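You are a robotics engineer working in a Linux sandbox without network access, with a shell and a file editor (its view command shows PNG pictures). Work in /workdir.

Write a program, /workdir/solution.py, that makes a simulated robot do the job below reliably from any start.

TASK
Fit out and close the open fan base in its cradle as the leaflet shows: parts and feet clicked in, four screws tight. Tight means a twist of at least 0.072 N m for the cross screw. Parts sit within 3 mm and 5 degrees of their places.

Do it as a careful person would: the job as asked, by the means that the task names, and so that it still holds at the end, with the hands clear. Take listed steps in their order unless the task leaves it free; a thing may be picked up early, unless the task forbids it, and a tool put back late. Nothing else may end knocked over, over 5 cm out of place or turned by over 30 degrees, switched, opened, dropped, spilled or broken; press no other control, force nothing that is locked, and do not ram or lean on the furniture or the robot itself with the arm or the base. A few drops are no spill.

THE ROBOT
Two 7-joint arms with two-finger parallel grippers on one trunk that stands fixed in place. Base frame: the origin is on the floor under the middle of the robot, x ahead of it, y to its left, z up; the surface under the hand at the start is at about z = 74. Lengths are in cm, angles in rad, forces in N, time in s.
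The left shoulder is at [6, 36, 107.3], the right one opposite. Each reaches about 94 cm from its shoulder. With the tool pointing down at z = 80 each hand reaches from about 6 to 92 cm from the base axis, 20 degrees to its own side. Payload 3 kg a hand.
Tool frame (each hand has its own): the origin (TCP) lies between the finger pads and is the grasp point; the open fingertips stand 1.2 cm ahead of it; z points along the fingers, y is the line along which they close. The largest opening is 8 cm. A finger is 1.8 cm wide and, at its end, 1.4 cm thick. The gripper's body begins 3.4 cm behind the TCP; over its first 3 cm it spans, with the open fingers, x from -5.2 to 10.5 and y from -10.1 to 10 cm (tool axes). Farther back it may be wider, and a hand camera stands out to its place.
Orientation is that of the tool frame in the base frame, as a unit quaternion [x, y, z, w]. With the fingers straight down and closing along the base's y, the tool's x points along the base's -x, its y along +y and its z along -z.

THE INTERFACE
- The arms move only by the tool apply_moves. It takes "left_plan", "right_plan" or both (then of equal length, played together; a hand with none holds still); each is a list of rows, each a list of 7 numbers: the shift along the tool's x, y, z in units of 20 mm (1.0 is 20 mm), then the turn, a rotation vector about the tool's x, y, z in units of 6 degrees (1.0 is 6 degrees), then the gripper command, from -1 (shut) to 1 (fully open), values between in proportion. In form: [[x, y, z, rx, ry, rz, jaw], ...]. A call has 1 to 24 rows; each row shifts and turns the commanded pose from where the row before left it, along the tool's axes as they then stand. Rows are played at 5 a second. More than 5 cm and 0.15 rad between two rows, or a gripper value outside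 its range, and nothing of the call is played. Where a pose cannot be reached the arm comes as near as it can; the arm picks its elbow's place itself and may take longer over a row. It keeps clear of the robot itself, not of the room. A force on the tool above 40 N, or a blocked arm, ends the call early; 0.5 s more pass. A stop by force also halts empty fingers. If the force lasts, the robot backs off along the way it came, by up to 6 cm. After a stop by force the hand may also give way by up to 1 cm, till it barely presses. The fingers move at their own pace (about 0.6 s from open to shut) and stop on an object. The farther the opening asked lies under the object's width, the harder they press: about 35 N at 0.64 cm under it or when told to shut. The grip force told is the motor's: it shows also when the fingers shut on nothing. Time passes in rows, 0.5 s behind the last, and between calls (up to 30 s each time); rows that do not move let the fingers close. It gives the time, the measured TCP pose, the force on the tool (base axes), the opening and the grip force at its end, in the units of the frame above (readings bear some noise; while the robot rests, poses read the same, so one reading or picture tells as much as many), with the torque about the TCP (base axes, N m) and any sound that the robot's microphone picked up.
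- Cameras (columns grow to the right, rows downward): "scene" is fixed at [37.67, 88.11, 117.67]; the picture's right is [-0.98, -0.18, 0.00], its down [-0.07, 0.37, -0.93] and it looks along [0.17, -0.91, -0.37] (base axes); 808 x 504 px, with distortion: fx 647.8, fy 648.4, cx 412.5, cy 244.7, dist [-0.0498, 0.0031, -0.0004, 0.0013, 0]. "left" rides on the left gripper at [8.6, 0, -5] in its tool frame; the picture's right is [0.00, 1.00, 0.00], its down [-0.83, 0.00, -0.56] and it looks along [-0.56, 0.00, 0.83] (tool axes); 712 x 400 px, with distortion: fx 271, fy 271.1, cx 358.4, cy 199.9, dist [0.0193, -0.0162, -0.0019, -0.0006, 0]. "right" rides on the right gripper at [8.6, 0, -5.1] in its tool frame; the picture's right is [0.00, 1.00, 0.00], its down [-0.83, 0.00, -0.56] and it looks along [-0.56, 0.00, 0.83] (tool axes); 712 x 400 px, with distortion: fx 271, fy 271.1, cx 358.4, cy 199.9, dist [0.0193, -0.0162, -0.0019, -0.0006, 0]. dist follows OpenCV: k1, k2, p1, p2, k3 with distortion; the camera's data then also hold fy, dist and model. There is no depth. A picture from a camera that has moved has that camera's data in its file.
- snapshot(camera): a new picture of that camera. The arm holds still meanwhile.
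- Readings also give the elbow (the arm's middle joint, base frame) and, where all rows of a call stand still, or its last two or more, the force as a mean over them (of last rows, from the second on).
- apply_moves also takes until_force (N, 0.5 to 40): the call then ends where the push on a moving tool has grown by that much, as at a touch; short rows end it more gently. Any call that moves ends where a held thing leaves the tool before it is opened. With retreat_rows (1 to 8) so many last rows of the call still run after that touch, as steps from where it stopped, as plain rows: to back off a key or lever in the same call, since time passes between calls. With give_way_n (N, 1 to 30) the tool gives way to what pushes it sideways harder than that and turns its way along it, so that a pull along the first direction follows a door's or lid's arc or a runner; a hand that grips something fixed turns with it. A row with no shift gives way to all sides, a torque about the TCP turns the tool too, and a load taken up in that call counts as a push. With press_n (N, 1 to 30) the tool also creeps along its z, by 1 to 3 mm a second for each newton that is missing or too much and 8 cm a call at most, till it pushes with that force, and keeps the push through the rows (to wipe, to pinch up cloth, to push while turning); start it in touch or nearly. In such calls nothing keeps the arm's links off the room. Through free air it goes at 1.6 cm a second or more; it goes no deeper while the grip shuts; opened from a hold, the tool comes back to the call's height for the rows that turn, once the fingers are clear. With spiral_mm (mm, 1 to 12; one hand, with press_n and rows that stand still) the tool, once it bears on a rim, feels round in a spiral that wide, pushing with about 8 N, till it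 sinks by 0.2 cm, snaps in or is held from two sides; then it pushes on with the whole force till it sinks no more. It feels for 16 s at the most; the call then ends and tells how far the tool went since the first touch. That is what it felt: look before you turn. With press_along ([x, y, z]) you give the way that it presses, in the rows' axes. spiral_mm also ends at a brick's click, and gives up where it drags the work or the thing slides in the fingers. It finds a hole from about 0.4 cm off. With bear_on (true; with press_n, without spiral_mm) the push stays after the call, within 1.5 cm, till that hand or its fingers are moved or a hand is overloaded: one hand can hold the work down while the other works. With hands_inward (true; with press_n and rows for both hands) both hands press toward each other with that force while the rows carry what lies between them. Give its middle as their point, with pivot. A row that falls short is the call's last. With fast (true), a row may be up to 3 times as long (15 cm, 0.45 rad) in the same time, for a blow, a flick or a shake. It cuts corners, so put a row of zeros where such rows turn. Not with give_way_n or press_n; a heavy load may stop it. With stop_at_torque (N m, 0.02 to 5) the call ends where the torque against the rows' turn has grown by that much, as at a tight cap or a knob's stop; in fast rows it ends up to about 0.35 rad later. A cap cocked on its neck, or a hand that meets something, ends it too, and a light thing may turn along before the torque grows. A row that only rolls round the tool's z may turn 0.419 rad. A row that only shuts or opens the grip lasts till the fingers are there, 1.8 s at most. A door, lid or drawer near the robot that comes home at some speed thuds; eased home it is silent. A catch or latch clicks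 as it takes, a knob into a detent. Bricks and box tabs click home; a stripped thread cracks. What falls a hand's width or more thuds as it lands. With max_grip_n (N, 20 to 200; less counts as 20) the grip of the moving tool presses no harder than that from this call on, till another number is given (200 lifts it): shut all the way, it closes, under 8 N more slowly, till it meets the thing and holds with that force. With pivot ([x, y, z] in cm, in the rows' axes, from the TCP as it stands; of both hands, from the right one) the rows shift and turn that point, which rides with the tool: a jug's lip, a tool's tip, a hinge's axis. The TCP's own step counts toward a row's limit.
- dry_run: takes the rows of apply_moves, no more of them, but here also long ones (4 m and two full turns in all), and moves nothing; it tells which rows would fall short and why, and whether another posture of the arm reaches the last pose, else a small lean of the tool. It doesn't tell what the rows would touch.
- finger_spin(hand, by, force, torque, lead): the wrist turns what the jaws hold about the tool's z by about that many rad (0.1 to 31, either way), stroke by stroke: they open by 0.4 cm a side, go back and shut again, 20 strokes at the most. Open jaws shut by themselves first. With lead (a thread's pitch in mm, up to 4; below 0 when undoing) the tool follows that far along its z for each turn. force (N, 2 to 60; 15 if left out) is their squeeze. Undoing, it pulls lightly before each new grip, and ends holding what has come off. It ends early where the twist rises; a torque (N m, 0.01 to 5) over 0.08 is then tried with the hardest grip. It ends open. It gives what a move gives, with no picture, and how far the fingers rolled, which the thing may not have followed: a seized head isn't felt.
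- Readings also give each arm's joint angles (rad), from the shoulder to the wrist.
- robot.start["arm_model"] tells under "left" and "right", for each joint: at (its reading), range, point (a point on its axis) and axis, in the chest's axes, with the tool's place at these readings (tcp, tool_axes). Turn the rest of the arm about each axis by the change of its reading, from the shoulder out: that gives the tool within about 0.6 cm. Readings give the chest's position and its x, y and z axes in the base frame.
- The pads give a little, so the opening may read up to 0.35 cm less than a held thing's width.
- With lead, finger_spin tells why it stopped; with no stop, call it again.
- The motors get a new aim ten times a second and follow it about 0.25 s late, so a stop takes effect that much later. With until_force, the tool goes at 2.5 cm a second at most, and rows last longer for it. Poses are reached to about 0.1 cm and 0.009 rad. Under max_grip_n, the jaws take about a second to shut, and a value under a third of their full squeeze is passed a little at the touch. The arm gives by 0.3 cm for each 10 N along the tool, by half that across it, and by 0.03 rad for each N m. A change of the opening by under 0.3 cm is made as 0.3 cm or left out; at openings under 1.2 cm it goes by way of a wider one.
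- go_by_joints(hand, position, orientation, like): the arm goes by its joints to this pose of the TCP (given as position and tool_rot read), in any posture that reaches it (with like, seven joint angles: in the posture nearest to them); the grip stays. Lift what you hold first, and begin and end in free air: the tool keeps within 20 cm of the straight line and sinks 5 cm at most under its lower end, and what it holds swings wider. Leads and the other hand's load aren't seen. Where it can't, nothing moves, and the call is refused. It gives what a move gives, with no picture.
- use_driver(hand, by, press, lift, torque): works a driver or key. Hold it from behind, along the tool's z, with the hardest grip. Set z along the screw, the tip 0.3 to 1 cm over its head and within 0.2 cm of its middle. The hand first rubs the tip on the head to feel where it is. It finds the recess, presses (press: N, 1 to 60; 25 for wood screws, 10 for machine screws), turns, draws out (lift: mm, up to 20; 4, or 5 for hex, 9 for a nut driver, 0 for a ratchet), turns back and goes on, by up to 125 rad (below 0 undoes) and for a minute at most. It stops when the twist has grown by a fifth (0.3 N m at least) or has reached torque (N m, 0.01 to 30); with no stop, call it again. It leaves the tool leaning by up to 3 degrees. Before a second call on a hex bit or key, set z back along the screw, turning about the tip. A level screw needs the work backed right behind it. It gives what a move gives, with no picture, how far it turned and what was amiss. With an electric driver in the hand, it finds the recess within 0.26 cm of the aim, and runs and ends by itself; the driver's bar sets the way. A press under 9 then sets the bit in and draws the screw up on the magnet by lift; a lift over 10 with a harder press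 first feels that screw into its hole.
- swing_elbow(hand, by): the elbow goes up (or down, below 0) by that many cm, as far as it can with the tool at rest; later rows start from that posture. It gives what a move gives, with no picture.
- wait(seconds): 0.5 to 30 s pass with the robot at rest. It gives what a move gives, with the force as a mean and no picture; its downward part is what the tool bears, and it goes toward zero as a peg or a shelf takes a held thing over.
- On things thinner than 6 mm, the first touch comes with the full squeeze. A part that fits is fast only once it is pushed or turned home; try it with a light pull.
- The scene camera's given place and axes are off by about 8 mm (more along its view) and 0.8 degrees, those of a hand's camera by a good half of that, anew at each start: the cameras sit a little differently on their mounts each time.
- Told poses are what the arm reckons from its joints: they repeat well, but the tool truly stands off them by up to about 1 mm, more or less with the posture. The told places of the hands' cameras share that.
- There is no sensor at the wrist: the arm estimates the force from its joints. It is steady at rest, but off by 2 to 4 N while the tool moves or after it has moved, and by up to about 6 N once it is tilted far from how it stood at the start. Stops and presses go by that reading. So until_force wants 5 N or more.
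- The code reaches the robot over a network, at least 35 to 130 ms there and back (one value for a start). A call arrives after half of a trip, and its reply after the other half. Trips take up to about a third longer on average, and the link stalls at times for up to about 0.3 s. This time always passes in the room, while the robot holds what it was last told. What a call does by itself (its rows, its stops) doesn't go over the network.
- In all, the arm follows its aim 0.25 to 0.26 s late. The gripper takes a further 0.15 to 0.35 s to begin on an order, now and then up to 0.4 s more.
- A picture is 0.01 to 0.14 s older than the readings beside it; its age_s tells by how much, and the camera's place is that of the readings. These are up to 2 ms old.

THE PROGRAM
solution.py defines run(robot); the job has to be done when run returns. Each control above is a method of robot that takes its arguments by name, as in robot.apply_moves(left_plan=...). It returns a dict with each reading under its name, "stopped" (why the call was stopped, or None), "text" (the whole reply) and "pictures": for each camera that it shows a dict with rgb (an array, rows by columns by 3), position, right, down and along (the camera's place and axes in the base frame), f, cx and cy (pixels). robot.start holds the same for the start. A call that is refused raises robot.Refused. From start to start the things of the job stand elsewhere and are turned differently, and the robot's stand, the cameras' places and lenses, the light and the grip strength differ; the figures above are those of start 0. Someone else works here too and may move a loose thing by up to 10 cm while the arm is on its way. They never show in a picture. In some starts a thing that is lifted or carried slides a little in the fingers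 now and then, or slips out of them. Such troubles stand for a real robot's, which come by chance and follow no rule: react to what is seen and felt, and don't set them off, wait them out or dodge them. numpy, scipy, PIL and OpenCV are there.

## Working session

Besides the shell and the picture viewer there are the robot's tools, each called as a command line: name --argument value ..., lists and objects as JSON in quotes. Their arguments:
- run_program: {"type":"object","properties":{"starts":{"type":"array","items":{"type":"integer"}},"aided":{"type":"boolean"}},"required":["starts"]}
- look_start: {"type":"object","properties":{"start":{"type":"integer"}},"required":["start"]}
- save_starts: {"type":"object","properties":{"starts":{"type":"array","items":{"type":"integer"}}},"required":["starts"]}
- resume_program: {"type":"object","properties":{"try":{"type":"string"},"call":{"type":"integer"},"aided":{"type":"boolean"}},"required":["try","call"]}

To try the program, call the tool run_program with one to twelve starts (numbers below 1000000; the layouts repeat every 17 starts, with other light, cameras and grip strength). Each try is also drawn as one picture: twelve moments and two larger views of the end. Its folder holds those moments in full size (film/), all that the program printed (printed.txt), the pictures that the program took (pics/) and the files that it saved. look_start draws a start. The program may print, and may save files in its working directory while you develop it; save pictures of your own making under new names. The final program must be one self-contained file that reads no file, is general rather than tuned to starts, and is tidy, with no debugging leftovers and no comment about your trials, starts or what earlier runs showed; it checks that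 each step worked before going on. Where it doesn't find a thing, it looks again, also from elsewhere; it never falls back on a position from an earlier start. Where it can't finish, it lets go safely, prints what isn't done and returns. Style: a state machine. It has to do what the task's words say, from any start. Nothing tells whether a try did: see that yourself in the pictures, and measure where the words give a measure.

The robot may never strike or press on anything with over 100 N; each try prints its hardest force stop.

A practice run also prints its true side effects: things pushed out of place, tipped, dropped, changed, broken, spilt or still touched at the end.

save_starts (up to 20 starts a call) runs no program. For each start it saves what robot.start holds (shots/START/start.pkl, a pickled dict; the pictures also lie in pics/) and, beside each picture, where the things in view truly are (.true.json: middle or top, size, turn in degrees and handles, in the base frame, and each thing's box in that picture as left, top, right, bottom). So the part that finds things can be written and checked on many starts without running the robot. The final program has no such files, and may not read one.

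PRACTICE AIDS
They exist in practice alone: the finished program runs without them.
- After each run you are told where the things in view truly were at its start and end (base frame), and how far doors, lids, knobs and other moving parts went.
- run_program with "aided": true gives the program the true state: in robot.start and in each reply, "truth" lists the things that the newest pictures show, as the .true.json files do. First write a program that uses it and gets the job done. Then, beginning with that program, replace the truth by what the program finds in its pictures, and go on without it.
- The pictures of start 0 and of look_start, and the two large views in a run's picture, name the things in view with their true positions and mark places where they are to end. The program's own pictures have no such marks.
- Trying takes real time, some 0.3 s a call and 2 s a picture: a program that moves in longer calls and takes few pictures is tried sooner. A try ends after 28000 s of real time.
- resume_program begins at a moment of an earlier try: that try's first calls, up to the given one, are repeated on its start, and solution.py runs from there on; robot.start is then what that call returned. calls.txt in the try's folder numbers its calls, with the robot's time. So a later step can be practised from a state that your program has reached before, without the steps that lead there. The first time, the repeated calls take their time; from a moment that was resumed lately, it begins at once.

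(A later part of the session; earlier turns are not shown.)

```bash
cd /workdir/dev; cat src/20_see.py src/22_spots.py src/24_fit.py src/26_find.py
```

```text
# ---------------------------------------------------------------------------------- seeing

def ramp(value, zero, one):
    return np.clip((value - zero) / (one - zero), 0, 1)


def blurred(image, sigma):
    return cv2.GaussianBlur(image, (0, 0), sigma)


def hues(image):
    """Two measures of colour that do not depend on brightness: green over red, green over blue."""
    logs = np.log(image + 4)
    return logs[..., 1] - logs[..., 0], logs[..., 1] - logs[..., 2]


def sample(image, pixels, outside=0.0):
    flat = np.asarray(pixels, np.float32).reshape(-1, 2)
    padded = np.pad(flat, ((0, 256 - len(flat) % 256), (0, 0))).reshape(-1, 256, 2)
    values = cv2.remap(image, padded, None, cv2.INTER_LINEAR, borderValue=(outside,) * 4)
    return values.reshape(-1, *image.shape[2:])[:len(flat)].reshape(np.shape(pixels)[:-1] + image.shape[2:])


class View:
    """A picture from a hand's camera, balanced so that the green bench has its usual colour."""
    BENCH = np.array([75, 90, 70], np.float32)

    def __init__(self, picture, arm):
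        self.arm, self.tool, self.width = arm, arm.tool, arm.width
        axes = np.column_stack([picture['right'], picture['down'], picture['along']])
        self.told = Pose(picture['position'], Rotation.from_matrix(axes).as_matrix())
        self.focal = np.array([picture['f'], picture.get('fy', picture['f'])])
        self.centre = np.array([picture['cx'], picture['cy']])
        self.dist = np.array(picture.get('dist', np.zeros(5)), float)
        raw = np.asarray(picture['rgb'], np.float32)
        small = cv2.resize(raw, None, fx=0.125, fy=0.125, interpolation=cv2.INTER_AREA)
        over_red, over_blue = hues(small)
        bench = small[(over_red > 0.1) & (over_blue > 0.08)]
        if len(bench) > 300:
            arm.gain = self.BENCH / np.median(bench, axis=0)
        self.image = raw * arm.gain
        self.size = np.array(raw.shape[1::-1])
        self.ground = None
        self.cache = {}

    @property
    def camera(self):
        return self.told @ self.arm.mount

    def in_hand(self):
        """The same picture, placed in the frame of its own tool."""
        twin = copy.copy(self)
        twin.told, twin.tool, twin.ground = self.tool.inv() @ self.told, Pose(), None
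        return twin

    def project(self, points):
        c = self.camera.inv()(points)
        depth = np.maximum(c[..., 2], 0.01)
        x, y = c[..., 0] / depth, c[..., 1] / depth
        k1, k2, p1, p2, k3 = self.dist
        r2 = np.minimum(x * x + y * y, 2.8)
        bulge = 1 + r2 * (k1 + r2 * (k2 + r2 * k3)) + np.clip(2 * p1 * y + 2 * p2 * x, -0.05, 0.05)
        return np.stack([x * bulge + p2 * r2, y * bulge + p1 * r2], -1) * self.focal + self.centre

    def scale(self, point):
        """Pixels to the cm at a point."""
        return self.focal[0] / max(self.camera.inv()(point)[2], 1)

    def cached(self, key, make):
        if key not in self.cache:
            self.cache[key] = make()
        return self.cache[key]

    def tint(self, name):
        """For each pixel, from 0 to 1, how well it has the named colour."""
        def make():
            image = blurred(self.image, 1.2)
            (u, v), light = hues(image), image.mean(-1)
            return {'green': lambda: ramp(u, 0.05, 0.12) * ramp(v, 0.08, 0.16),
                    'brown': lambda: ramp(u, -0.1, -0.2) * ramp(v, 0.12, 0.2) * ramp(v, 0.65, 0.5),
                    'red': lambda: ramp(u, -0.35, -0.55) * ramp(v, 0.35, 0.2),
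                    'yellow': lambda: ramp(v, 0.5, 0.8) * ramp(u, 0.12, 0.02) * ramp(u, -0.5, -0.35),
                    'grey': lambda: ramp(u + v, 0.3, 0.18) * ramp(u, -0.2, -0.1) * ramp(np.abs(v - 0.05), 0.25, 0.17),
                    'black': lambda: self.tint('grey') * ramp(light, 100, 70),
                    'pale': lambda: ramp(u, 0.11, 0.04) * ramp(u, -0.18, -0.1) * ramp(v, 0.38, 0.28) * ramp(light, 55, 80),
                    'glint': lambda: ramp(blurred(self.tint('grey'), 3), 0.02, 0.3) * 1.5 * (
                        blurred(np.linalg.norm(self.grain(0), axis=-1), 3.5) - np.linalg.norm(self.grain(3.5), axis=-1)),
                    }[name]().astype(np.float32)
        return self.cached(name, make)

    @property
    def slopes(self):
        """The slopes of the colours along the rows and the columns; hue counts more than brightness."""
        def make():
            logs = np.sqrt(blurred(self.image, 0.8) + 10)
            logs = logs + 2 * blurred(logs - logs.mean(-1, keepdims=True), 0.6)
            return [cv2.Sobel(logs, cv2.CV_32F, *order, scale=1 / 8) for order in ((1, 0), (0, 1))]
        return self.cached('slopes', make)

    @property
    def noise(self):
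        """The squared slope from which on an edge is believed."""
        return self.cached('noise', lambda: 0.004 + 3 * float(np.median(sum(dot(s, s) for s in self.slopes)[::3, ::3])))

    def grain(self, blur):
        """For each pixel the direction of its edge, as a vector of twice that angle, long if it is clear."""
        def make():
            if blur:
                return blurred(self.grain(0), blur)
            x, y = self.slopes
            xx, yy = dot(x, x), dot(y, y)
            return np.dstack([xx - yy, 2 * dot(x, y)]) / (xx + yy + self.noise)[..., None]
        return self.cached(('grain', blur), make)

    def cover(self, solids, grow):
        """A mask that is 0 where convex solids stand in the picture, widened by some pixels."""
        mask = np.ones(self.size[::-1], np.float32)
        for points in solids:
            pixels = np.clip(self.project(points), -5000, 5000)
            cv2.fillConvexPoly(mask, cv2.convexHull(np.round(pixels).astype(np.int32)), 0)
        return cv2.erode(mask, np.ones((2 * grow + 1,) * 2, np.uint8), borderValue=0)

    @property
    def clear(self):
        """A mask of the pixels that the hand's own fingers leave free."""
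        def make():
            pad = lattice([-0.9, 0.9], [0, 1.5], [-0.7, 1.2])
            stem = np.vstack([lattice([-0.9, 0.9], [0.9, 1.6], [-0.6]), lattice([-1.1, 1.1], [1.7, 2.9], [-3.4])])
            return self.cover([self.tool((part + [0, self.width / 2, 0]) * [1, side, 1])
                               for part in (pad, stem) for side in (1, -1)], 4)
        return self.cached('clear', make)

    def sees(self, points):
        pixels = self.project(points)
        inside = np.all((pixels > 4) & (pixels < self.size - 5), axis=-1)
        between = np.abs(self.tool.inv()(points)[..., 1]) < self.width / 2 - 0.05
        return (sample(self.clear, pixels) > 0.99) | (inside & between)

    def shows(self, points):
        """Like sees, but what stands on the bench hides points too."""
        if self.ground is None:
            return self.sees(points)
        sight = points[..., None, :] + unit(self.camera.p - points)[..., None, :] * span(0.8, 9, 0.6)[:, None]
        return self.sees(points) & (self.ground.gap(sight).min(-1) > 0)


def match_colours(views, patches, poses):
    """The (x, y, yaw) at which patches (points, colour) show their colours best, and how well."""
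    R = Rotation.from_euler('Z', poses[:, 2:], degrees=True).as_matrix()
    score = np.zeros(len(poses))
    for points, colour in patches:
        placed = points @ R.transpose(0, 2, 1) + (poses * [1, 1, 0])[:, None]
        hits, seen = 0, 0.2 * len(points)
        for view in views:
            pixels = view.project(placed)
            clear = sample(view.clear, pixels)
            hits, seen = hits + dot(sample(view.tint(colour), pixels), clear), seen + clear.sum(1)
        score += hits / seen / len(patches)
    return poses[score.argmax()], score.max()


def search_colours(views, patches, centre, ranges):
    """match_colours from coarse to fine, within ranges of (x, y, yaw) round a centre."""
    for steps in ((1.5, 1.5, 10), (0.6, 0.6, 3), (0.2, 0.2, 1)):
        poses = centre + lattice(*(span(-r, r, s) for r, s in zip(ranges, steps)))
        (centre, score), ranges = match_colours(views, patches, poses), 1.2 * np.array(steps)
    return Pose.level(*centre), score


def find_cradle(views):
    patches = [(along_edge(RIM, 2.5, -0.6), 'pale'),
               (np.vstack([along_edge(BOARD, 2.5, -0.6), along_edge(HOLDER, 2.5, -0.6)]), 'brown'),
               (np.vstack([along_edge(BOARD, 2.5, 1.0), along_edge(HOLDER, 2.5, 1.0)]), 'green')]
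    return search_colours(views, patches, np.array([60.0, 0, 0]), (18, 27, 30))



# Round marks: the colour channel that shows them best, the patch's half size, discs (radius, brightness).
SPOTS = {'boss': (0, 0.6, [(0.5, 1), (0.22, -1.3)]), 'dot': (2, 0.6, [(0.35, 1)]),
         'hole': (0, 0.48, [(0.22, -1)]), 'eye': (0, 0.48, [(0.28, -1)])}


def find_spot(view, kind, frame, point, radius):
    """Where a round mark is that lies flat in a frame near a point, or None."""
    channel, half, discs = SPOTS[kind]
    cell = 0.04
    n, m = round(half / cell), round((half + radius) / cell)
    distance = np.hypot(*np.mgrid[-n:n + 1, -n:n + 1]) * cell
    blur = max(0.08, 1.5 / view.scale(frame(point)))
    template = sum(light * np.clip((r - distance) / blur + 0.5, 0, 1) for r, light in discs)
    steps = np.arange(-m, m + 1) * cell
    patch = sample(view.image, view.project(frame(point + lattice(steps, steps, [0]))))[:, channel]
    match = cv2.matchTemplate(patch.reshape(len(steps), -1), template.astype(np.float32), cv2.TM_CCOEFF_NORMED)
    i, j = np.unravel_index(match.argmax(), match.shape)
    if match[i, j] < 0.75 or min(i, j) == 0 or max(i, j) == len(match) - 1:
        return None
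    fine = [(a - c) / (2 * (a - 2 * b + c) - 1e-9) for a, b, c in (match[i - 1:i + 2, j], match[i, j - 1:j + 2])]
    found = point + np.r_[steps[[i + n, j + n]] + cell * np.array(fine), 0]
    return frame(found) if view.sees(frame(found + ring(half, 0, 6))).all() else None


def find_spots(views, kind, frame, points, radius):
    """(view, points, pixels) for each view that shows some of the marks."""
    sightings = []
    for view in views:
        pairs = [(p, find_spot(view, kind, frame, p, radius)) for p in points[view.sees(frame(points))]]
        pairs = [(p, view.project(found)) for p, found in pairs if found is not None]
        if pairs:
            sightings.append((view, *map(np.array, zip(*pairs))))
    return sightings


def misses(sightings, frame):
    return np.vstack([np.zeros((0, 2))] + [v.project(frame(points)) - pixels for v, points, pixels in sightings])


def solve(errors, doubts):
    """Robust least squares for corrections of about the size of the doubts. Also counts the good marks."""
    fit = least_squares(lambda x: np.r_[errors(x * doubts).ravel(), 0.2 * x], np.zeros(len(doubts)),
                        loss='soft_l1', f_scale=0.4, xtol=1e-4, ftol=1e-5)
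    return fit.x * doubts, np.sum(np.linalg.norm(errors(fit.x * doubts), axis=1) < 1.2)


def slid(frame, x, y, turn):
    return frame.moved((x, y, 0), (0, 0, turn))


def calibrate(arm, views, cradle):
    """Finds how the hand's camera sits on its mount, together with the cradle's and the base's place."""
    base = cradle
    for radius in (2.0, 0.7, 0.3):
        fixed = (find_spots(views, 'dot', cradle, DOTS, radius)
                 + find_spots(views, 'hole', cradle, np.vstack([SCREW_RACK, FOOT_RACK]), radius))
        bosses, mount = find_spots(views, 'boss', base, BOSSES, radius), arm.mount

        def errors(x):
            arm.mount = mount.moved(x[:3], x[3:6])
            return np.vstack([misses(fixed, slid(cradle, *x[6:9])), misses(bosses, slid(base, *x[9:]))])
        x, good = solve(errors, np.r_[[0.5] * 3, [0.01] * 3, [1, 1, 0.05] * 2])
        cradle, base = slid(cradle, *x[6:9]), slid(base, *x[9:])
    return cradle, base, good


def agreement(view, pixels, normals, blur):
    """From -1 to 1, how well the picture has edges with these normals at these pixels."""
    x, y = normals.T
    return dot(sample(view.grain(blur), pixels), np.c_[x * x - y * y, 2 * x * y])


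def rate(shape, views, pose, shifts=np.zeros((1, 3)), blur=0.0):
    """How well the pictures show the shape at a pose, for each of some shifts of it."""
    total, weight = np.zeros(len(shifts)), 10.0
    for view in views:
        points, normals, weights = shape.outline(view, pose)
        weights = weights * view.shows(points)
        pixels = view.project(points) + (view.project(pose.p + shifts) - view.project(pose.p))[:, None]
        total += agreement(view, pixels, normals, blur) @ weights
        weight += weights.sum()
    return total / weight


def edge_offsets(view, pixels, normals, reach):
    """How far along each normal the strongest edge lies, in pixels, and how clear it is."""
    steps = span(-reach - 1, reach + 1, 0.5)
    slopes = [sample(s, pixels[:, None] + normals[:, None] * steps[:, None]) for s in view.slopes]
    strength = np.sum((slopes[0] * normals[:, :1, None] + slopes[1] * normals[:, 1:, None]) ** 2, axis=-1)
    left, middle, right = strength[:, :-2], strength[:, 1:-1], strength[:, 2:]
    merit = np.sqrt(middle) * (middle > left) * (middle >= right) * np.exp(-1.5 * (steps[1:-1] / reach) ** 2)
    best = np.arange(len(pixels)), merit.argmax(1)
    fine = (left - right)[best] / (2 * np.minimum((left - 2 * middle + right)[best], -1e-12))
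    clear = middle[best] / (middle[best] + view.noise) * (merit[best] > 0)
    return steps[1:-1][best[1]] + np.clip(fine, -1, 1) * (steps[1] - steps[0]), clear


def refine(shape, views, pose, doubts, prior=None, reaches=(4, 4, 3, 2, 2, 1.5)):
    """Draws the shape's outline onto the pictures' edges. Doubts say how far it may leave the prior pose."""
    prior, doubts = prior or pose, np.array(doubts, float) * np.r_[1, 1, 1, np.radians([1, 1, 1])]
    for reach in reaches:
        rows, gaps, trust = [], [], []
        for view in views:
            points, normals, weights = shape.outline(view, pose)
            pixels = view.project(points)
            offsets, clear = edge_offsets(view, pixels, normals, reach)
            pull = np.column_stack([dot(view.project(points + e) - pixels, normals) for e in np.eye(3) / 100]) * 100
            rows.append(np.c_[pull, np.cross(points - pose.p, pull)])
            gaps.append(offsets)
            trust.append(weights * clear * view.shows(points) / 5)
        rows, gaps, trust = map(np.concatenate, (rows, gaps, trust))
        back = np.r_[prior.p - pose.p, Rotation.from_matrix(prior.R @ pose.R.T).as_rotvec()]
        step = np.zeros(6)
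        for scale in (reach, reach / 2, reach / 3):
            w = trust / (1 + ((gaps - rows @ step) / scale) ** 2)
            step = np.linalg.solve(rows.T @ (rows * w[:, None]) + np.diag(doubts ** -2),
                                   rows.T @ (w * gaps) + back / doubts ** 2)
        pose = pose.moved(step[:3], step[3:])
    return pose


# Scores of a sighting: beyond doubt even from afar, good enough from close by, worth a closer look.
SURE, SEEN, MAYBE = 0.56, 0.42, 0.2


class Thing:
    """A loose thing: its shape, where it was last seen, and how sure that sighting was."""

    def __init__(self, shape, pose, score):
        self.shape, self.pose, self.score = shape, pose, score

    @property
    def solids(self):
        return [self.pose(piece) for piece in self.shape.pieces]

    def covers(self, point, margin):
        hulls = (cv2.convexHull(np.float32(solid[:, :2])) for solid in self.solids)
        return any(cv2.pointPolygonTest(hull, tuple(point[:2]), True) > -margin for hull in hulls)


def locate(shape, views, ground, near, radius, tries=4):
    """The likeliest way in which the shape lies on the ground near a point."""
    spots = near + lattice(*[np.linspace(-radius, radius, 13)] * 2, [0])
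    spots[:, 2] -= ground.gap(spots)
    middle = spots[len(spots) // 2]
    blur = 1.0 if radius < 1.2 else 2.0
    guesses = []
    for R in shape.turns:
        pose = Pose(middle - UP * (shape.corners @ R[2]).min(), R)
        scores = rate(shape, views, pose, spots - middle, blur)
        guesses.append((scores.max(), pose.moved(spots[scores.argmax()] - middle)))
    guesses.sort(key=lambda guess: -guess[0])
    poses = [refine(shape, views, pose, (0.5, 0.5, 0.05, 2, 2, 15))
             for score, pose in guesses[:tries] if score >= 0.6 * guesses[0][0] - 0.01]
    return max((Thing(shape, pose, rate(shape, views, pose)[0]) for pose in poses), key=lambda thing: thing.score)


def recheck(shape, views, pose, doubts):
    """The shape near a pose where it is expected; doubts in cm and degrees."""
    shifts = lattice(*(span(-2 * d, 2 * d, 0.1) if d > 0.05 else [0] for d in doubts[:3]))
    start = pose.moved(shifts[rate(shape, views, pose, shifts, 1.0).argmax()])
    pose = refine(shape, views, start, doubts, pose, reaches=(3, 2, 2, 1.5))
    return Thing(shape, pose, rate(shape, views, pose)[0])


def follow_load(load, view):
    """How a thing sits in the fingers now. A slide is believed only where it fits clearly better."""
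    shape, views = load.shape, [view.in_hand()]
    stayed = recheck(shape, views, load.pose, (0.08, 0.08, 0.01, 0.2, 0.3, 0.3))
    shifts = lattice(span(-0.8, 0.8, 0.1), [0], span(-0.8, 0.8, 0.1))
    guesses = []
    for pitch in span(-12, 12, 4 if shape.radius < 5 else 1):
        pose = Pose(R=rot('Y', pitch)) @ stayed.pose
        scores = rate(shape, views, pose, shifts, 1.0)
        guesses.append((scores.max() - abs(pitch) / 500, pose.moved(shifts[scores.argmax()])))
    poses = [refine(shape, views, pose, (0.3, 0.05, 0.3, 0.2, 4, 0.3), reaches=(3, 2, 2, 1.5))
             for _, pose in sorted(guesses, key=lambda guess: -guess[0])[:3]]
    slid_to = max((Thing(shape, pose, rate(shape, views, pose)[0]) for pose in poses), key=lambda thing: thing.score)
    return slid_to if slid_to.score > stayed.score + 0.07 else stayed


class Survey:
    """Several pictures of the bench, searched together for loose things."""
    CELL = 0.3

    def __init__(self, views, cradle, closed):
        self.views, self.cradle, self.closed = views, cradle, closed
        ground = Ground(cradle, closed)
        xs, ys = np.arange(-26, 26.5, self.CELL), np.arange(-40, 32, self.CELL)
        self.grid = cradle(lattice(xs, ys, [0])).reshape(len(xs), len(ys), 3)
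        self.grid[..., 2] -= ground.gap(self.grid)
        self.layers = []
        for points in (self.grid + 0.4 * UP, self.grid + 1.2 * UP, self.grid + 2.4 * UP):
            for view in views:
                view.ground = ground
            weights = np.array([v.shows(points) * (25 / np.linalg.norm(points - v.camera.p, axis=-1)) ** 3 for v in views])
            self.layers.append(([np.float32(v.project(points)) for v in views], weights / (weights.sum(0) + 0.1)))

    def peaks(self, shape):
        """The places that look like the shape in all pictures, the likeliest first."""
        heat = np.max([sum(np.sqrt(np.maximum(sample(view.tint(shape.cue), p), 0)) * w
                           for view, p, w in zip(self.views, *layer)) ** 2 for layer in self.layers], axis=0)
        heat *= self.grid[..., 2] < (HOLDER_TOP if shape in (SCREW, FOOT) else TABLE) + 0.1
        sigma = 0.25 * shape.width / self.CELL
        heat = blurred(np.float32(heat), sigma) - 0.8 * blurred(np.float32(heat), 4 * sigma)
        top = (heat == cv2.dilate(heat, np.ones((7, 7), np.uint8))) & (heat > 0.12)
        return self.grid[top][np.argsort(-heat[top])]

    def find(self, shape, count, known):
        """Candidates for some things of a shape besides the known things, the likeliest first."""
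        ground = Ground(self.cradle, self.closed, [solid for thing in known if thing.shape is PLATE for solid in thing.solids])
        others = [thing for thing in known if thing.shape is not PLATE]
        peaks = [p for p in self.peaks(shape) if not any(thing.covers(p, 0.3) for thing in others)]
        found = []
        for peak in peaks[:count + (16 if shape is SCREW else 10)]:
            if sum(thing.score > SURE for thing in found) >= count:
                break
            views = [v for v in self.views if v.shows(peak + ring(0.3, 0.8, 4)).all()]
            views.sort(key=lambda v: np.linalg.norm(v.camera.p - peak))
            if views and not any(thing.score > SURE and thing.covers(peak, 0.5) for thing in found):
                found.append(locate(shape, views[:5], ground, peak, 0.6 + 0.12 * shape.width))
        found.sort(key=lambda thing: -thing.score)
        return [thing for i, thing in enumerate(found)
                if not any(other.covers(thing.pose.p, 0.3) for other in found[:i] + others)]
```

```bash
cd /workdir/dev; cat src/30_arm.py src/40_plan.py src/42_grasp.py
```

```text
# ---------------------------------------------------------------------------------- moving

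def hand_rot(angles):
    """The tool's axes for (yaw, pitch, roll). All zero: fingers down, camera toward the robot.

    A positive pitch lowers the camera's side of the hand.
    """
    turn = Rotation.from_euler('ZYX', np.asarray(angles, float) * [1, -1, 1], degrees=True)
    return turn.as_matrix() * [-1, 1, -1]


def hand_angles(R, near_yaw):
    a = Rotation.from_matrix(R * [-1, 1, -1]).as_euler('ZYX', degrees=True) * [1, -1, 1]
    a[..., 0] = near_yaw + wrap(a[..., 0] - near_yaw)
    return a


def finger_points(width):
    """Points on the fingers' outside, in the tool frame."""
    across = span(-0.9, 0.9, 0.6)
    one = np.vstack([lattice(across, span(0, 1.45, 0.5), [1.2]), lattice([-0.9, 0.9], [0, 1.5], [0.4, -0.6]),
                     lattice([-1, 0, 1], [2.1], [-1.6]), lattice([-1, 0, 1], [2.7], [-2.8])]) + [0, width / 2, 0]
    return np.vstack([one, one * [1, -1, 1]])


HAND_POINTS = np.vstack([
    lattice([-1.8, 0, 1.8], span(-10.1, 10.1, 1.5), [-3.4]),       # palm
    lattice([-3.2, 3.2], span(-10.1, 10.1, 3), [-8]),
    lattice([-3.4, -5.3], [-2, 0, 2], [-4.4]),                     # box behind the palm
    lattice([4, 6.5], [-2.3, 0, 2.3], [-5]),                       # camera on its bracket
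    lattice([8.5, 10.5], [-2.3, 0, 2.3], [-3.5]),
    lattice([11.8], [-2.3, 2.3], [-5.6]),
    ring(4.6, -12, 8), ring(6, -18, 8), ring(6, -26, 8)])          # wrist


class Ground:
    """Heights of all that stands on the bench, on a grid round the cradle."""
    CELL = 0.1
    CORNER = np.array([-45.0, -75.0])
    SIZE = (950, 1350)
    MARGINS = (0.1, 0.5, 1.2)

    def __init__(self, cradle, closed=False, solids=()):
        self.to_cradle = cradle.inv()
        heights = np.full(self.SIZE, TABLE, np.float32)
        x = self.CORNER[0] + self.CELL * np.arange(self.SIZE[0])[:, None]
        y = self.CORNER[1] + self.CELL * np.arange(self.SIZE[1])[None, :]
        for edge, low, high in LEAFLETS:
            heights += np.clip((x - edge) * 1.5, 0, 28) * ((low < y) & (y < high))
        self.paint(heights, FIXTURES + [PLATE_EDGE + PLATE_TOP * UP if closed else HOLLOW])
        solids = sorted(map(self.to_cradle, solids), key=lambda points: points[:, 2].max())
        heights = np.maximum(heights, self.paint(np.zeros_like(heights), solids))
        sizes = [2 * round(m / self.CELL) + 1 for m in self.MARGINS]
        self.maps = [cv2.dilate(heights, cv2.getStructuringElement(cv2.MORPH_ELLIPSE, (n, n))) for n in sizes]

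    def paint(self, heights, solids):
        for points in solids:
            hull = cv2.convexHull(np.round((points[:, 1::-1] - self.CORNER[::-1]) / self.CELL).astype(np.int32))
            cv2.fillConvexPoly(heights, hull, float(points[:, 2].max()))
        return heights

    def gap(self, points, margin=0):
        """How high the points are above what is under them, widened by one of the MARGINS."""
        cell = np.round((self.to_cradle(points)[..., :2] - self.CORNER) / self.CELL).astype(int)
        cell = np.clip(cell, 0, np.array(self.SIZE) - 1)
        return points[..., 2] - self.maps[margin][cell[..., 0], cell[..., 1]]

    def clearance(self, points, pos, R, margin):
        return self.gap(points @ np.swapaxes(R, -1, -2) + pos[..., None, :], margin).min(-1)

    def room(self, pos, angles, width, margin=0):
        """Free height under a hand; its body is given a wider berth than its fingers."""
        R = hand_rot(angles)
        return np.minimum(self.clearance(finger_points(width), pos, R, margin),
                          self.clearance(HAND_POINTS, pos, R, min(margin + 1, 2)) - 0.2)


class Arm:
    """One arm. It keeps the commanded pose, since the robot takes steps from that."""
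    UPPER, FORE, WRIST, FLANGE = 32.66, 39.28, 8.8, 20.7
    REACH = 71.0

    def __init__(self, robot, side):
        self.robot, self.side = robot, side
        self.sign = 1 if side == 'left' else -1
        model = robot.start['arm_model'][side]
        self.shoulder = np.add(robot.start['chest position'], model['point'][0])
        self.twist_range = np.sort(self.sign * np.degrees(model['range'][6]))
        self.reply = robot.start
        self.angles = np.zeros(3)
        self.jaw = 8.0
        self.parked = False
        self.cradle = None                     # the cradle's place as this arm reckons it
        self.pick = None                       # its last grasp
        self.load = None                       # the thing in the hand, with its pose in the tool frame
        self.mount = Pose()                    # how the camera sits off its told place
        self.gain = np.ones(3, np.float32)     # the camera's colour balance
        self.sync()

    def read(self, name):
        return np.array(self.reply[f'{self.side}_{name}'], float)

    @property
    def tool(self):
        return Pose(self.read('position'), Rotation.from_quat(self.read('tool_rot')).as_matrix())

    @property
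    def width(self):
        return float(self.read('width'))

    def sync(self):
        self.pos, self.angles = self.tool.p, hand_angles(self.tool.R, self.angles[0])

    def posture(self, pos, angles):
        """Spare reach (cm), spare turn of the last joint, wrist bend and wrist centre."""
        R = hand_rot(angles)
        z = R[..., 2]
        flange = pos - self.FLANGE * z
        forearm = unit((flange - self.shoulder) * [1, 1, 0])
        for _ in range(3):
            back = -unit(forearm - z * dot(forearm, z)[..., None])
            wrist = flange + self.WRIST * back
            line = wrist - self.shoulder
            length = np.linalg.norm(line, axis=-1)
            cosine = (length ** 2 + self.FORE ** 2 - self.UPPER ** 2) / (2 * length * self.FORE)
            slope = np.arcsin(line[..., 2] / length) - np.arccos(np.clip(cosine, -1, 1)) - 0.212
            forearm = unit(line * [1, 1, 0]) * np.cos(slope)[..., None] + UP * np.sin(slope)[..., None]
        rough = np.asarray(angles)[..., 0] - heading(line)
        twist = rough + wrap(np.degrees(np.arctan2(dot(back, R[..., 1]), dot(back, R[..., 0]))) - rough)
        spare = np.minimum(twist - self.twist_range[0], self.twist_range[1] - twist)
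        bend = np.degrees(np.arccos(np.clip(dot(forearm, z), -1, 1)))
        downward = dot(unit(np.cross(forearm, z)), unit(np.cross(UP, forearm))) > -0.45
        return np.minimum(self.REACH - length, length - 24), spare, np.where(downward, bend, -bend), wrist

    def reaches(self, pos, angles, spare_turn=8):
        reach, turn, bend, wrist = self.posture(pos, angles)
        return (reach > 0) & (turn > spare_turn) & (bend > 10) & (wrist[..., 2] > TABLE + 11)

    def unwound(self, pos, angles):
        """The same orientation, with the yaw counted so that the last joint can take it."""
        middle = heading(pos - self.shoulder) + self.twist_range.mean()
        angles = np.array(angles, float)
        angles[..., 0] = middle + wrap(angles[..., 0] - middle)
        return angles

    def placing(self, tip):
        """The pose of the hand that brings the lower tip of its load to a pose."""
        tool = tip @ (self.load.pose @ Pose(self.load.shape.tip)).inv()
        return tool.p, self.unwound(tool.p, hand_angles(tool.R, 0))

    @property
    def tip(self):
        return self.tool(self.load.pose(self.load.shape.tip))

    def play(self, rows, **options):
        """Plays rows of (shift in cm, turn in degrees, opening in cm). True if none was cut short."""
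        rows = np.array(rows, float) / [2, 2, 2, 6, 6, 6, 4] - [0, 0, 0, 0, 0, 0, 1]
        for first in range(0, len(rows), 24):
            plan = {self.side + '_plan': rows[first:first + 24].tolist()}
            self.reply = self.robot.apply_moves(**plan, **options)
            if self.reply['stopped'] or 'out of reach' in self.reply['text']:
                return False
        return True

    def rows(self, path, step=4.5):
        """Rows that lead through the poses (position, angles) of a path."""
        rows, last = [], np.r_[self.pos, self.angles]
        for pos, angles in path:
            goal = np.r_[pos, angles]
            count = max(np.linalg.norm(goal[:3] - last[:3]) / step, np.linalg.norm(goal[3:] - last[3:]) / 8, 1)
            poses = np.linspace(last, goal, int(np.ceil(count)) + 1)
            R = hand_rot(poses[:, 3:])
            shifts = np.einsum('nij,ni->nj', R[:-1], np.diff(poses[:, :3], axis=0))
            turns = Rotation.from_matrix(R[:-1].transpose(0, 2, 1) @ R[1:]).as_rotvec(degrees=True)
            rows += [[*shift, *turn, self.jaw] for shift, turn in zip(shifts, turns)]
            last = goal
        return rows

    def follow(self, path, step=4.5):
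        if not self.play(self.rows(path, step)):
            self.sync()
            raise Trouble(f"the {self.side} arm stopped: {self.reply['stopped'] or 'out of reach'}")
        self.pos, self.angles = (np.array(v, float) for v in path[-1])

    def go(self, pos, angles=None, step=4.5):
        self.follow([(pos, self.angles if angles is None else angles)], step)

    def rise(self, height, step=4.5):
        """Goes straight up, and takes up the commanded pose anew if pressing has shifted it."""
        self.go(self.pos + height * UP, step=step)
        off = Rotation.from_matrix(self.tool.R.T @ hand_rot(self.angles)).magnitude()
        if np.linalg.norm(self.tool.p - self.pos) > 0.2 or off > 0.012:
            self.sync()

    def settle(self, pos, angles):
        """Goes to a pose nearby, and mends what the arm misses it by."""
        for _ in range(4):
            self.go(pos, angles, step=1.0)
            off = Rotation.from_matrix(self.tool.R.T @ hand_rot(angles)).magnitude()
            if np.linalg.norm(self.tool.p - pos) < 0.05 and off < 0.004:
                return
            self.sync()

    def touch(self, depth, force=6):
        """Goes down till it meets something, by some depth at most. True if it did."""
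        goal = self.pos - depth * UP
        self.play(self.rows([(goal, self.angles)], step=0.15), until_force=force)
        self.pos = goal
        if self.reply['stopped']:
            self.sync()
        return bool(self.reply['stopped'])

    def press(self, force, count, turn=(0, 0, 0), **options):
        """Presses straight down through some rows that may turn the tool. True if something clicked."""
        self.play([[0, 0, 0, *turn, self.jaw]] * count, press_n=force, press_along=(-self.tool.R[2]).tolist(), **options)
        self.sync()
        heard = ' '.join(line for line in self.reply['text'].splitlines() if 'heard' in line)
        return 'snap' in heard or 'click' in heard

    def roll(self, turn):
        """Turns the upright hand about its own axis, clockwise as seen from above."""
        count = int(abs(turn) / 22.1) + 1
        if not self.play([[0, 0, 0, 0, 0, turn / count, self.jaw]] * count):
            self.sync()
            raise Trouble(f'the {self.side} wrist stopped')
        self.angles = self.angles - [turn, 0, 0]

    def grip(self, opening):
        if opening != self.jaw:
            self.jaw = opening
            self.play([[0, 0, 0, 0, 0, 0, opening]] * 2)

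    def route(self, ground, pos, angles, via=()):
        """A path to a pose that arches over what is in the way and stays within reach."""
        corners = np.array([self.pos, *via, pos], float)
        lengths = np.r_[0, np.cumsum(np.linalg.norm(np.diff(corners, axis=0), axis=1) + 1e-6)]
        turn = np.subtract(angles, self.angles)
        t = np.linspace(0, 1, int(max(lengths[-1] / 4, np.linalg.norm(turn) / 7.5)) + 2)
        points = np.column_stack([np.interp(t * lengths[-1], lengths, c) for c in corners.T])
        turns = self.angles + t[:, None] * turn
        inner = np.minimum(t, 1 - t)
        if abs(turn[0]) > 40:
            turns[:, 1:] *= np.clip(1 - inner / 0.35, 0, 1)[:, None]
        berth = np.clip(0.25 * lengths[-1] + 0.04 * np.abs(turn).sum(), 0.3, 1.6)
        for _ in range(3):
            needed = np.pad(points[:, 2] + berth - self.headroom(ground, points, turns), 1, mode='edge')
            points[:, 2] = np.max([points[:, 2], needed[:-2], needed[1:-1], needed[2:]], axis=0)
            short = np.maximum(0, -self.posture(points, turns)[0]) * (inner > 0) * (apart(points, self.shoulder) > 50)
            points -= unit((points - self.shoulder) * [1, 1, 0]) * short[:, None]
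        return list(zip(points, turns)) + [(pos, angles)]

    def headroom(self, ground, pos, angles):
        free = ground.room(pos, angles, max(self.jaw, self.width), 2)
        if self.load:
            free = np.minimum(free, ground.clearance(self.load.pose(self.load.shape.points), pos, hand_rot(angles), 2))
        return free

    def shoot(self):
        return View(self.robot.snapshot(camera=self.side)['pictures'][self.side], self)


# ---------------------------------------------------------------------------------- planning

CAMERA = Pose((8.6, 0, -5), np.column_stack([(0, 1, 0), (-0.829, 0, -0.559), (-0.559, 0, 0.829)]))

# Camera stations round the cradle: x, y, height above the bench, the hand's yaw and pitch.
TOURS = {'left': [(-22, 13, 27, 0, -15), (-12, 1, 22, 0, 0), (1, 2, 27, 55, -8),
                  (0, 13, 22, -90, -10), (16, 9, 23, -180, -25), (4, 0, 20, -180, -30)],
         'right': [(-22, -17, 27, 0, -15), (-12, -6, 22, 0, 0), (3, -14, 27, -65, -12),
                   (0, -17, 22, 90, -10), (16, -11, 23, 180, -25), (4, -4, 20, 180, -30)]}

# Where a thing stands in close looks: degrees right and down in the picture, and its distance.
CLOSE_LOOKS = np.array([(0, -23, 12), (30, 2, 14), (-30, 2, 14)], float)


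def within_reach(arm, pos, angles):
    """The position, drawn toward the shoulder as far as need be."""
    for _ in range(3):
        pos = pos - unit((pos - arm.shoulder) * [1, 1, 0]) * max(0, -arm.posture(pos, angles)[0])
    return pos


def station(arm, frame, x, y, height, yaw, pitch):
    angles = np.array([frame.yaw + yaw, pitch, 0])
    return within_reach(arm, frame([x, y, TABLE + height]) - hand_rot(angles) @ CAMERA.p, angles), angles


def sight_line(angles, right, down):
    """The direction in which the camera sees what stands so many degrees off the picture's middle."""
    return hand_rot(angles) @ CAMERA.R @ unit(np.r_[np.tan(np.radians([right, down])), 1])


def plan_looks(arm, ground, point, zoom, avoid_yaws):
    """Hand poses for close looks at a point from several sides: (cost, arm, positions, angles)."""
    angles = lattice(span(-240, 240, 15), [0, -15, -30], [0])
    rays = np.stack([sight_line(angles, right, down) for right, down, _ in CLOSE_LOOKS], axis=1)
    pos = point - rays * CLOSE_LOOKS[:, 2:] * zoom - hand_rot(angles)[:, None] @ CAMERA.p
    cost = np.abs(angles[:, 0] - arm.angles[0]) / 120 - angles[:, 1] / 30 + 1.5 * arm.parked
    for i in range(len(CLOSE_LOOKS)):
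        for _ in range(3):
            back = np.maximum(0, 1 - ground.room(pos[:, i], angles, 8, 2)) / -rays[:, i, 2]
            pos[:, i] -= rays[:, i] * back[:, None]
            cost += back / 3
        sight = point - rays[:, i, None] * span(2, 10, 0.5)[:, None]
        cost += 3 * (ground.gap(sight - UP, 1).min(1) < 0)
        cost += 1000 * ~(arm.reaches(pos[:, i], angles) & (ground.room(pos[:, i], angles, 8, 2) > 0.5))
    for yaw in avoid_yaws:
        cost += 6 * (np.abs(wrap(angles[:, 0] - yaw)) < 80)
    best = cost.argmin()
    return cost[best], arm, pos[best], angles[best]



# How a thing is taken: its widths in the fingers along its x and y, the line on it that the pads
# should cover, the lowest that the fingers should reach on it, the hand's yaws against it, and the
# tilts at which it comes to rest when it is let go at up to some tilt.
Grip = collections.namedtuple('Grip', 'widths line floor spins rests')
ANY_SPIN, SQUARE = np.arange(0, 360, 15), np.arange(0, 360, 90)
LEVEL = {1: 0, 180: 180}
GRIPS = {CAPACITOR: Grip((1.92, 3.72), lattice([0], [0], span(-0.2, 0.6, 0.1)), 0.05, SQUARE, [0]),
         SWITCH: Grip((2.94, 3.33), lattice([0], [0], span(-0.2, 1.0, 0.1)), -0.15, SQUARE, [0]),
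         TERMINAL: Grip((3.52, 1.93), lattice([0], [0], span(-0.2, 0.9, 0.1)), -0.05, SQUARE, [0]),
         PLATE: Grip((2.8, 3.17), lattice([0], [0.45], span(0.2, 1.2, 0.1)), 0.2, [0, 180], LEVEL),
         FOOT: Grip((1.65, 1.65), lattice([0], [0], span(-0.4, 0.7, 0.1)), -0.3, ANY_SPIN, {1: 0, 44: 32, 125: 95, 180: 180}),
         SCREW: Grip((0.78, 0.78), lattice([0], [0], span(0.3, 0.75, 0.05)), 0.15, ANY_SPIN, {1: 0, 150: 80, 180: 180}),
         DRIVER: Grip((3.2, 3.2), lattice([0], [0], [6.3]), -10, ANY_SPIN, LEVEL)}
PAD_POINTS = lattice(span(-0.8, 0.8, 0.1), [0], span(0.3, 1.3, 0.05))

# A grasp. Hold is the thing's pose in the hand; spin and lean are the hand's yaw and pitch against the thing.
Pick = collections.namedtuple('Pick', 'cost arm pos angles width opening hold spin lean')
# A grasp and where it leads: which spot, the thing's turn there, and the hand's angles.
Move = collections.namedtuple('Move', 'cost pick spot turn angles')


def pose_cost(arm, ground, pos, angles, opening):
    """How awkward hand poses are; infinite where the arm falls short or the hand has no room."""
    cost = np.full(len(pos), np.inf)
    fine = arm.reaches(pos, angles) & arm.reaches(pos + 3 * UP, angles)
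    pos, angles = pos[fine], angles[fine]
    if fine.any():
        tight, near, wide = (ground.room(pos, angles, opening, margin) for margin in range(3))
        reach, turn, bend, _ = arm.posture(pos, angles)
        cost[fine] = (np.where(tight < 0.08, np.inf, 5 * np.maximum(0, 0.3 - tight)) + 1.5 * (near < 0.08) + 0.6 * (wide < 0.08)
                      + ramp(reach, 2, 0) + ramp(turn, 25, 8) + ramp(bend, 25, 10)
                      + np.abs(angles[:, 1]) / 25 + np.abs(angles[:, 2]) / 6)
    return cost


def plan_picks(arm, ground, thing, upright):
    """The best grasp for each way of setting the hand against the thing, the cheapest first."""
    grip = GRIPS[thing.shape]
    middle = grip.line.mean(0)
    picks = []
    for lean in range(-180, 180, 3):
        R = thing.pose.R @ hand_rot(lattice(grip.spins, [lean], [0]))
        usable = np.flatnonzero((R[:, 2, 2] < -0.55) & (R[:, 2, 0] > -0.45) & (np.abs(R[:, 2, 1]) < 0.27))
        if not len(usable):
            continue
        axis = hand_rot([0, lean, 0])[2]
        line = PAD_POINTS[:, None] + (grip.line - middle)[:, 2:] * axis
        cover = ramp(np.minimum(0.875 - np.abs(line[..., 0]), 0.925 - np.abs(line[..., 2] - 0.275)), 0, 0.5).mean(1)
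        lowest = middle[2] + (finger_points(0)[finger_points(0)[:, 2] > 0] @ axis).min() - PAD_POINTS @ axis
        merit = (5 * (1 - cover) + 12 * upright * np.maximum(0, grip.floor - lowest)
                 + 0.3 * np.abs(PAD_POINTS).sum(1) + np.where(cover < 0.25, np.inf, 0))
        pads, merit = PAD_POINTS[merit < np.inf], merit[merit < np.inf]
        for i in usable:
            pos = thing.pose(middle) - pads @ R[i].T
            angles = arm.unwound(pos[0], hand_angles(R[i], 0))
            if not arm.reaches(pos[len(pos) // 2], angles):
                continue
            width = grip.widths[int(grip.spins[i] % 180 == 0)]
            for spare, extra in ((1.2, 0), (0.6, 1.2)):
                fingers = finger_points(width + spare)
                free = ground.clearance(fingers[np.abs(fingers[:, 0]) > 0.8], pos, R[i], 0)
                k = np.argmin(merit + np.where(free < 0.08, np.inf, 5 * np.maximum(0, 0.3 - free)))
                cost = merit[k] + extra + pose_cost(arm, ground, pos[[k]], angles[None], width + spare)[0]
                if cost < np.inf:
                    cost += abs(angles[0] - arm.angles[0]) / 300 + arm.parked
                    hold = Pose(pos[k], R[i]).inv() @ thing.pose
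                    picks.append(Pick(cost, arm, pos[k], angles, width, width + spare, hold, grip.spins[i], lean))
    return sorted(picks, key=lambda pick: pick.cost)


def plan_move(picks, ground, shape, spots, yaws=ANY_SPIN, most_lean=None):
    """The cheapest way to bring a thing's lower tip to one of the spots, or None.

    With most_lean it has to arrive upright; without, it is turned as far toward upright as may be.
    """
    best, tried = None, set()
    bounds, rests = np.array(list(GRIPS[shape].rests.items())).T
    for pick in picks:
        way = pick.arm, pick.lean, yaws is ANY_SPIN or pick.spin
        if way in tried or abs(pick.lean) > (most_lean or 180) or (best and pick.cost > best.cost):
            continue
        tried.add(way)
        pitches = [pick.lean] if most_lean else np.r_[span(-50, 22, 6), np.clip(pick.lean, -50, 22)]
        options = lattice(range(len(spots)), np.add(yaws, pick.spin), pitches, [0])
        index, R = options[:, 0].astype(int), hand_rot(options[:, 1:])
        pos = spots[index] - R @ pick.hold(shape.tip)
        pos[:, 2] = spots[index, 2] - (R[:, 2] @ pick.hold(shape.corners).T).min(1)
        angles = pick.arm.unwound(pos, options[:, 1:])
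        tilt = np.abs(wrap(angles[:, 1] - pick.lean))
        rest = rests[np.searchsorted(bounds, tilt)]
        cost = (pick.cost + pose_cost(pick.arm, ground, pos, angles, pick.width + 0.6) + index / 20
                + np.abs(angles[:, 0] - pick.angles[0]) / 300 + rest / 6 + np.abs(tilt - rest) / 15 + abs(pick.lean) / 60
                + (rest > 0) * (R @ pick.hold.R)[:, 0, 2])
        k = cost.argmin()
        if cost[k] < (best.cost if best else np.inf):
            best = Move(cost[k], pick, index[k], R[k] @ pick.hold.R, angles[k])
    return best


def free_spots(cradle, ground, thing):
    """Places on the bench with room all round, the handiest first."""
    spots = cradle(lattice(np.arange(-21, 22, 3), np.arange(-33, 27, 3), [TABLE]))
    around = np.vstack([ring(radius, 0, 24) for radius in span(0, thing.shape.radius + 4, 1.5)])
    crowding = np.mean(ground.gap(spots[:, None] + around, 2) < 0, axis=1)
    cost = 60 * crowding + apart(spots, thing.pose.p) / 25 + apart(spots, np.array([52, 0, 0])) / 12
    return spots[np.argsort(cost)[:10]]
```

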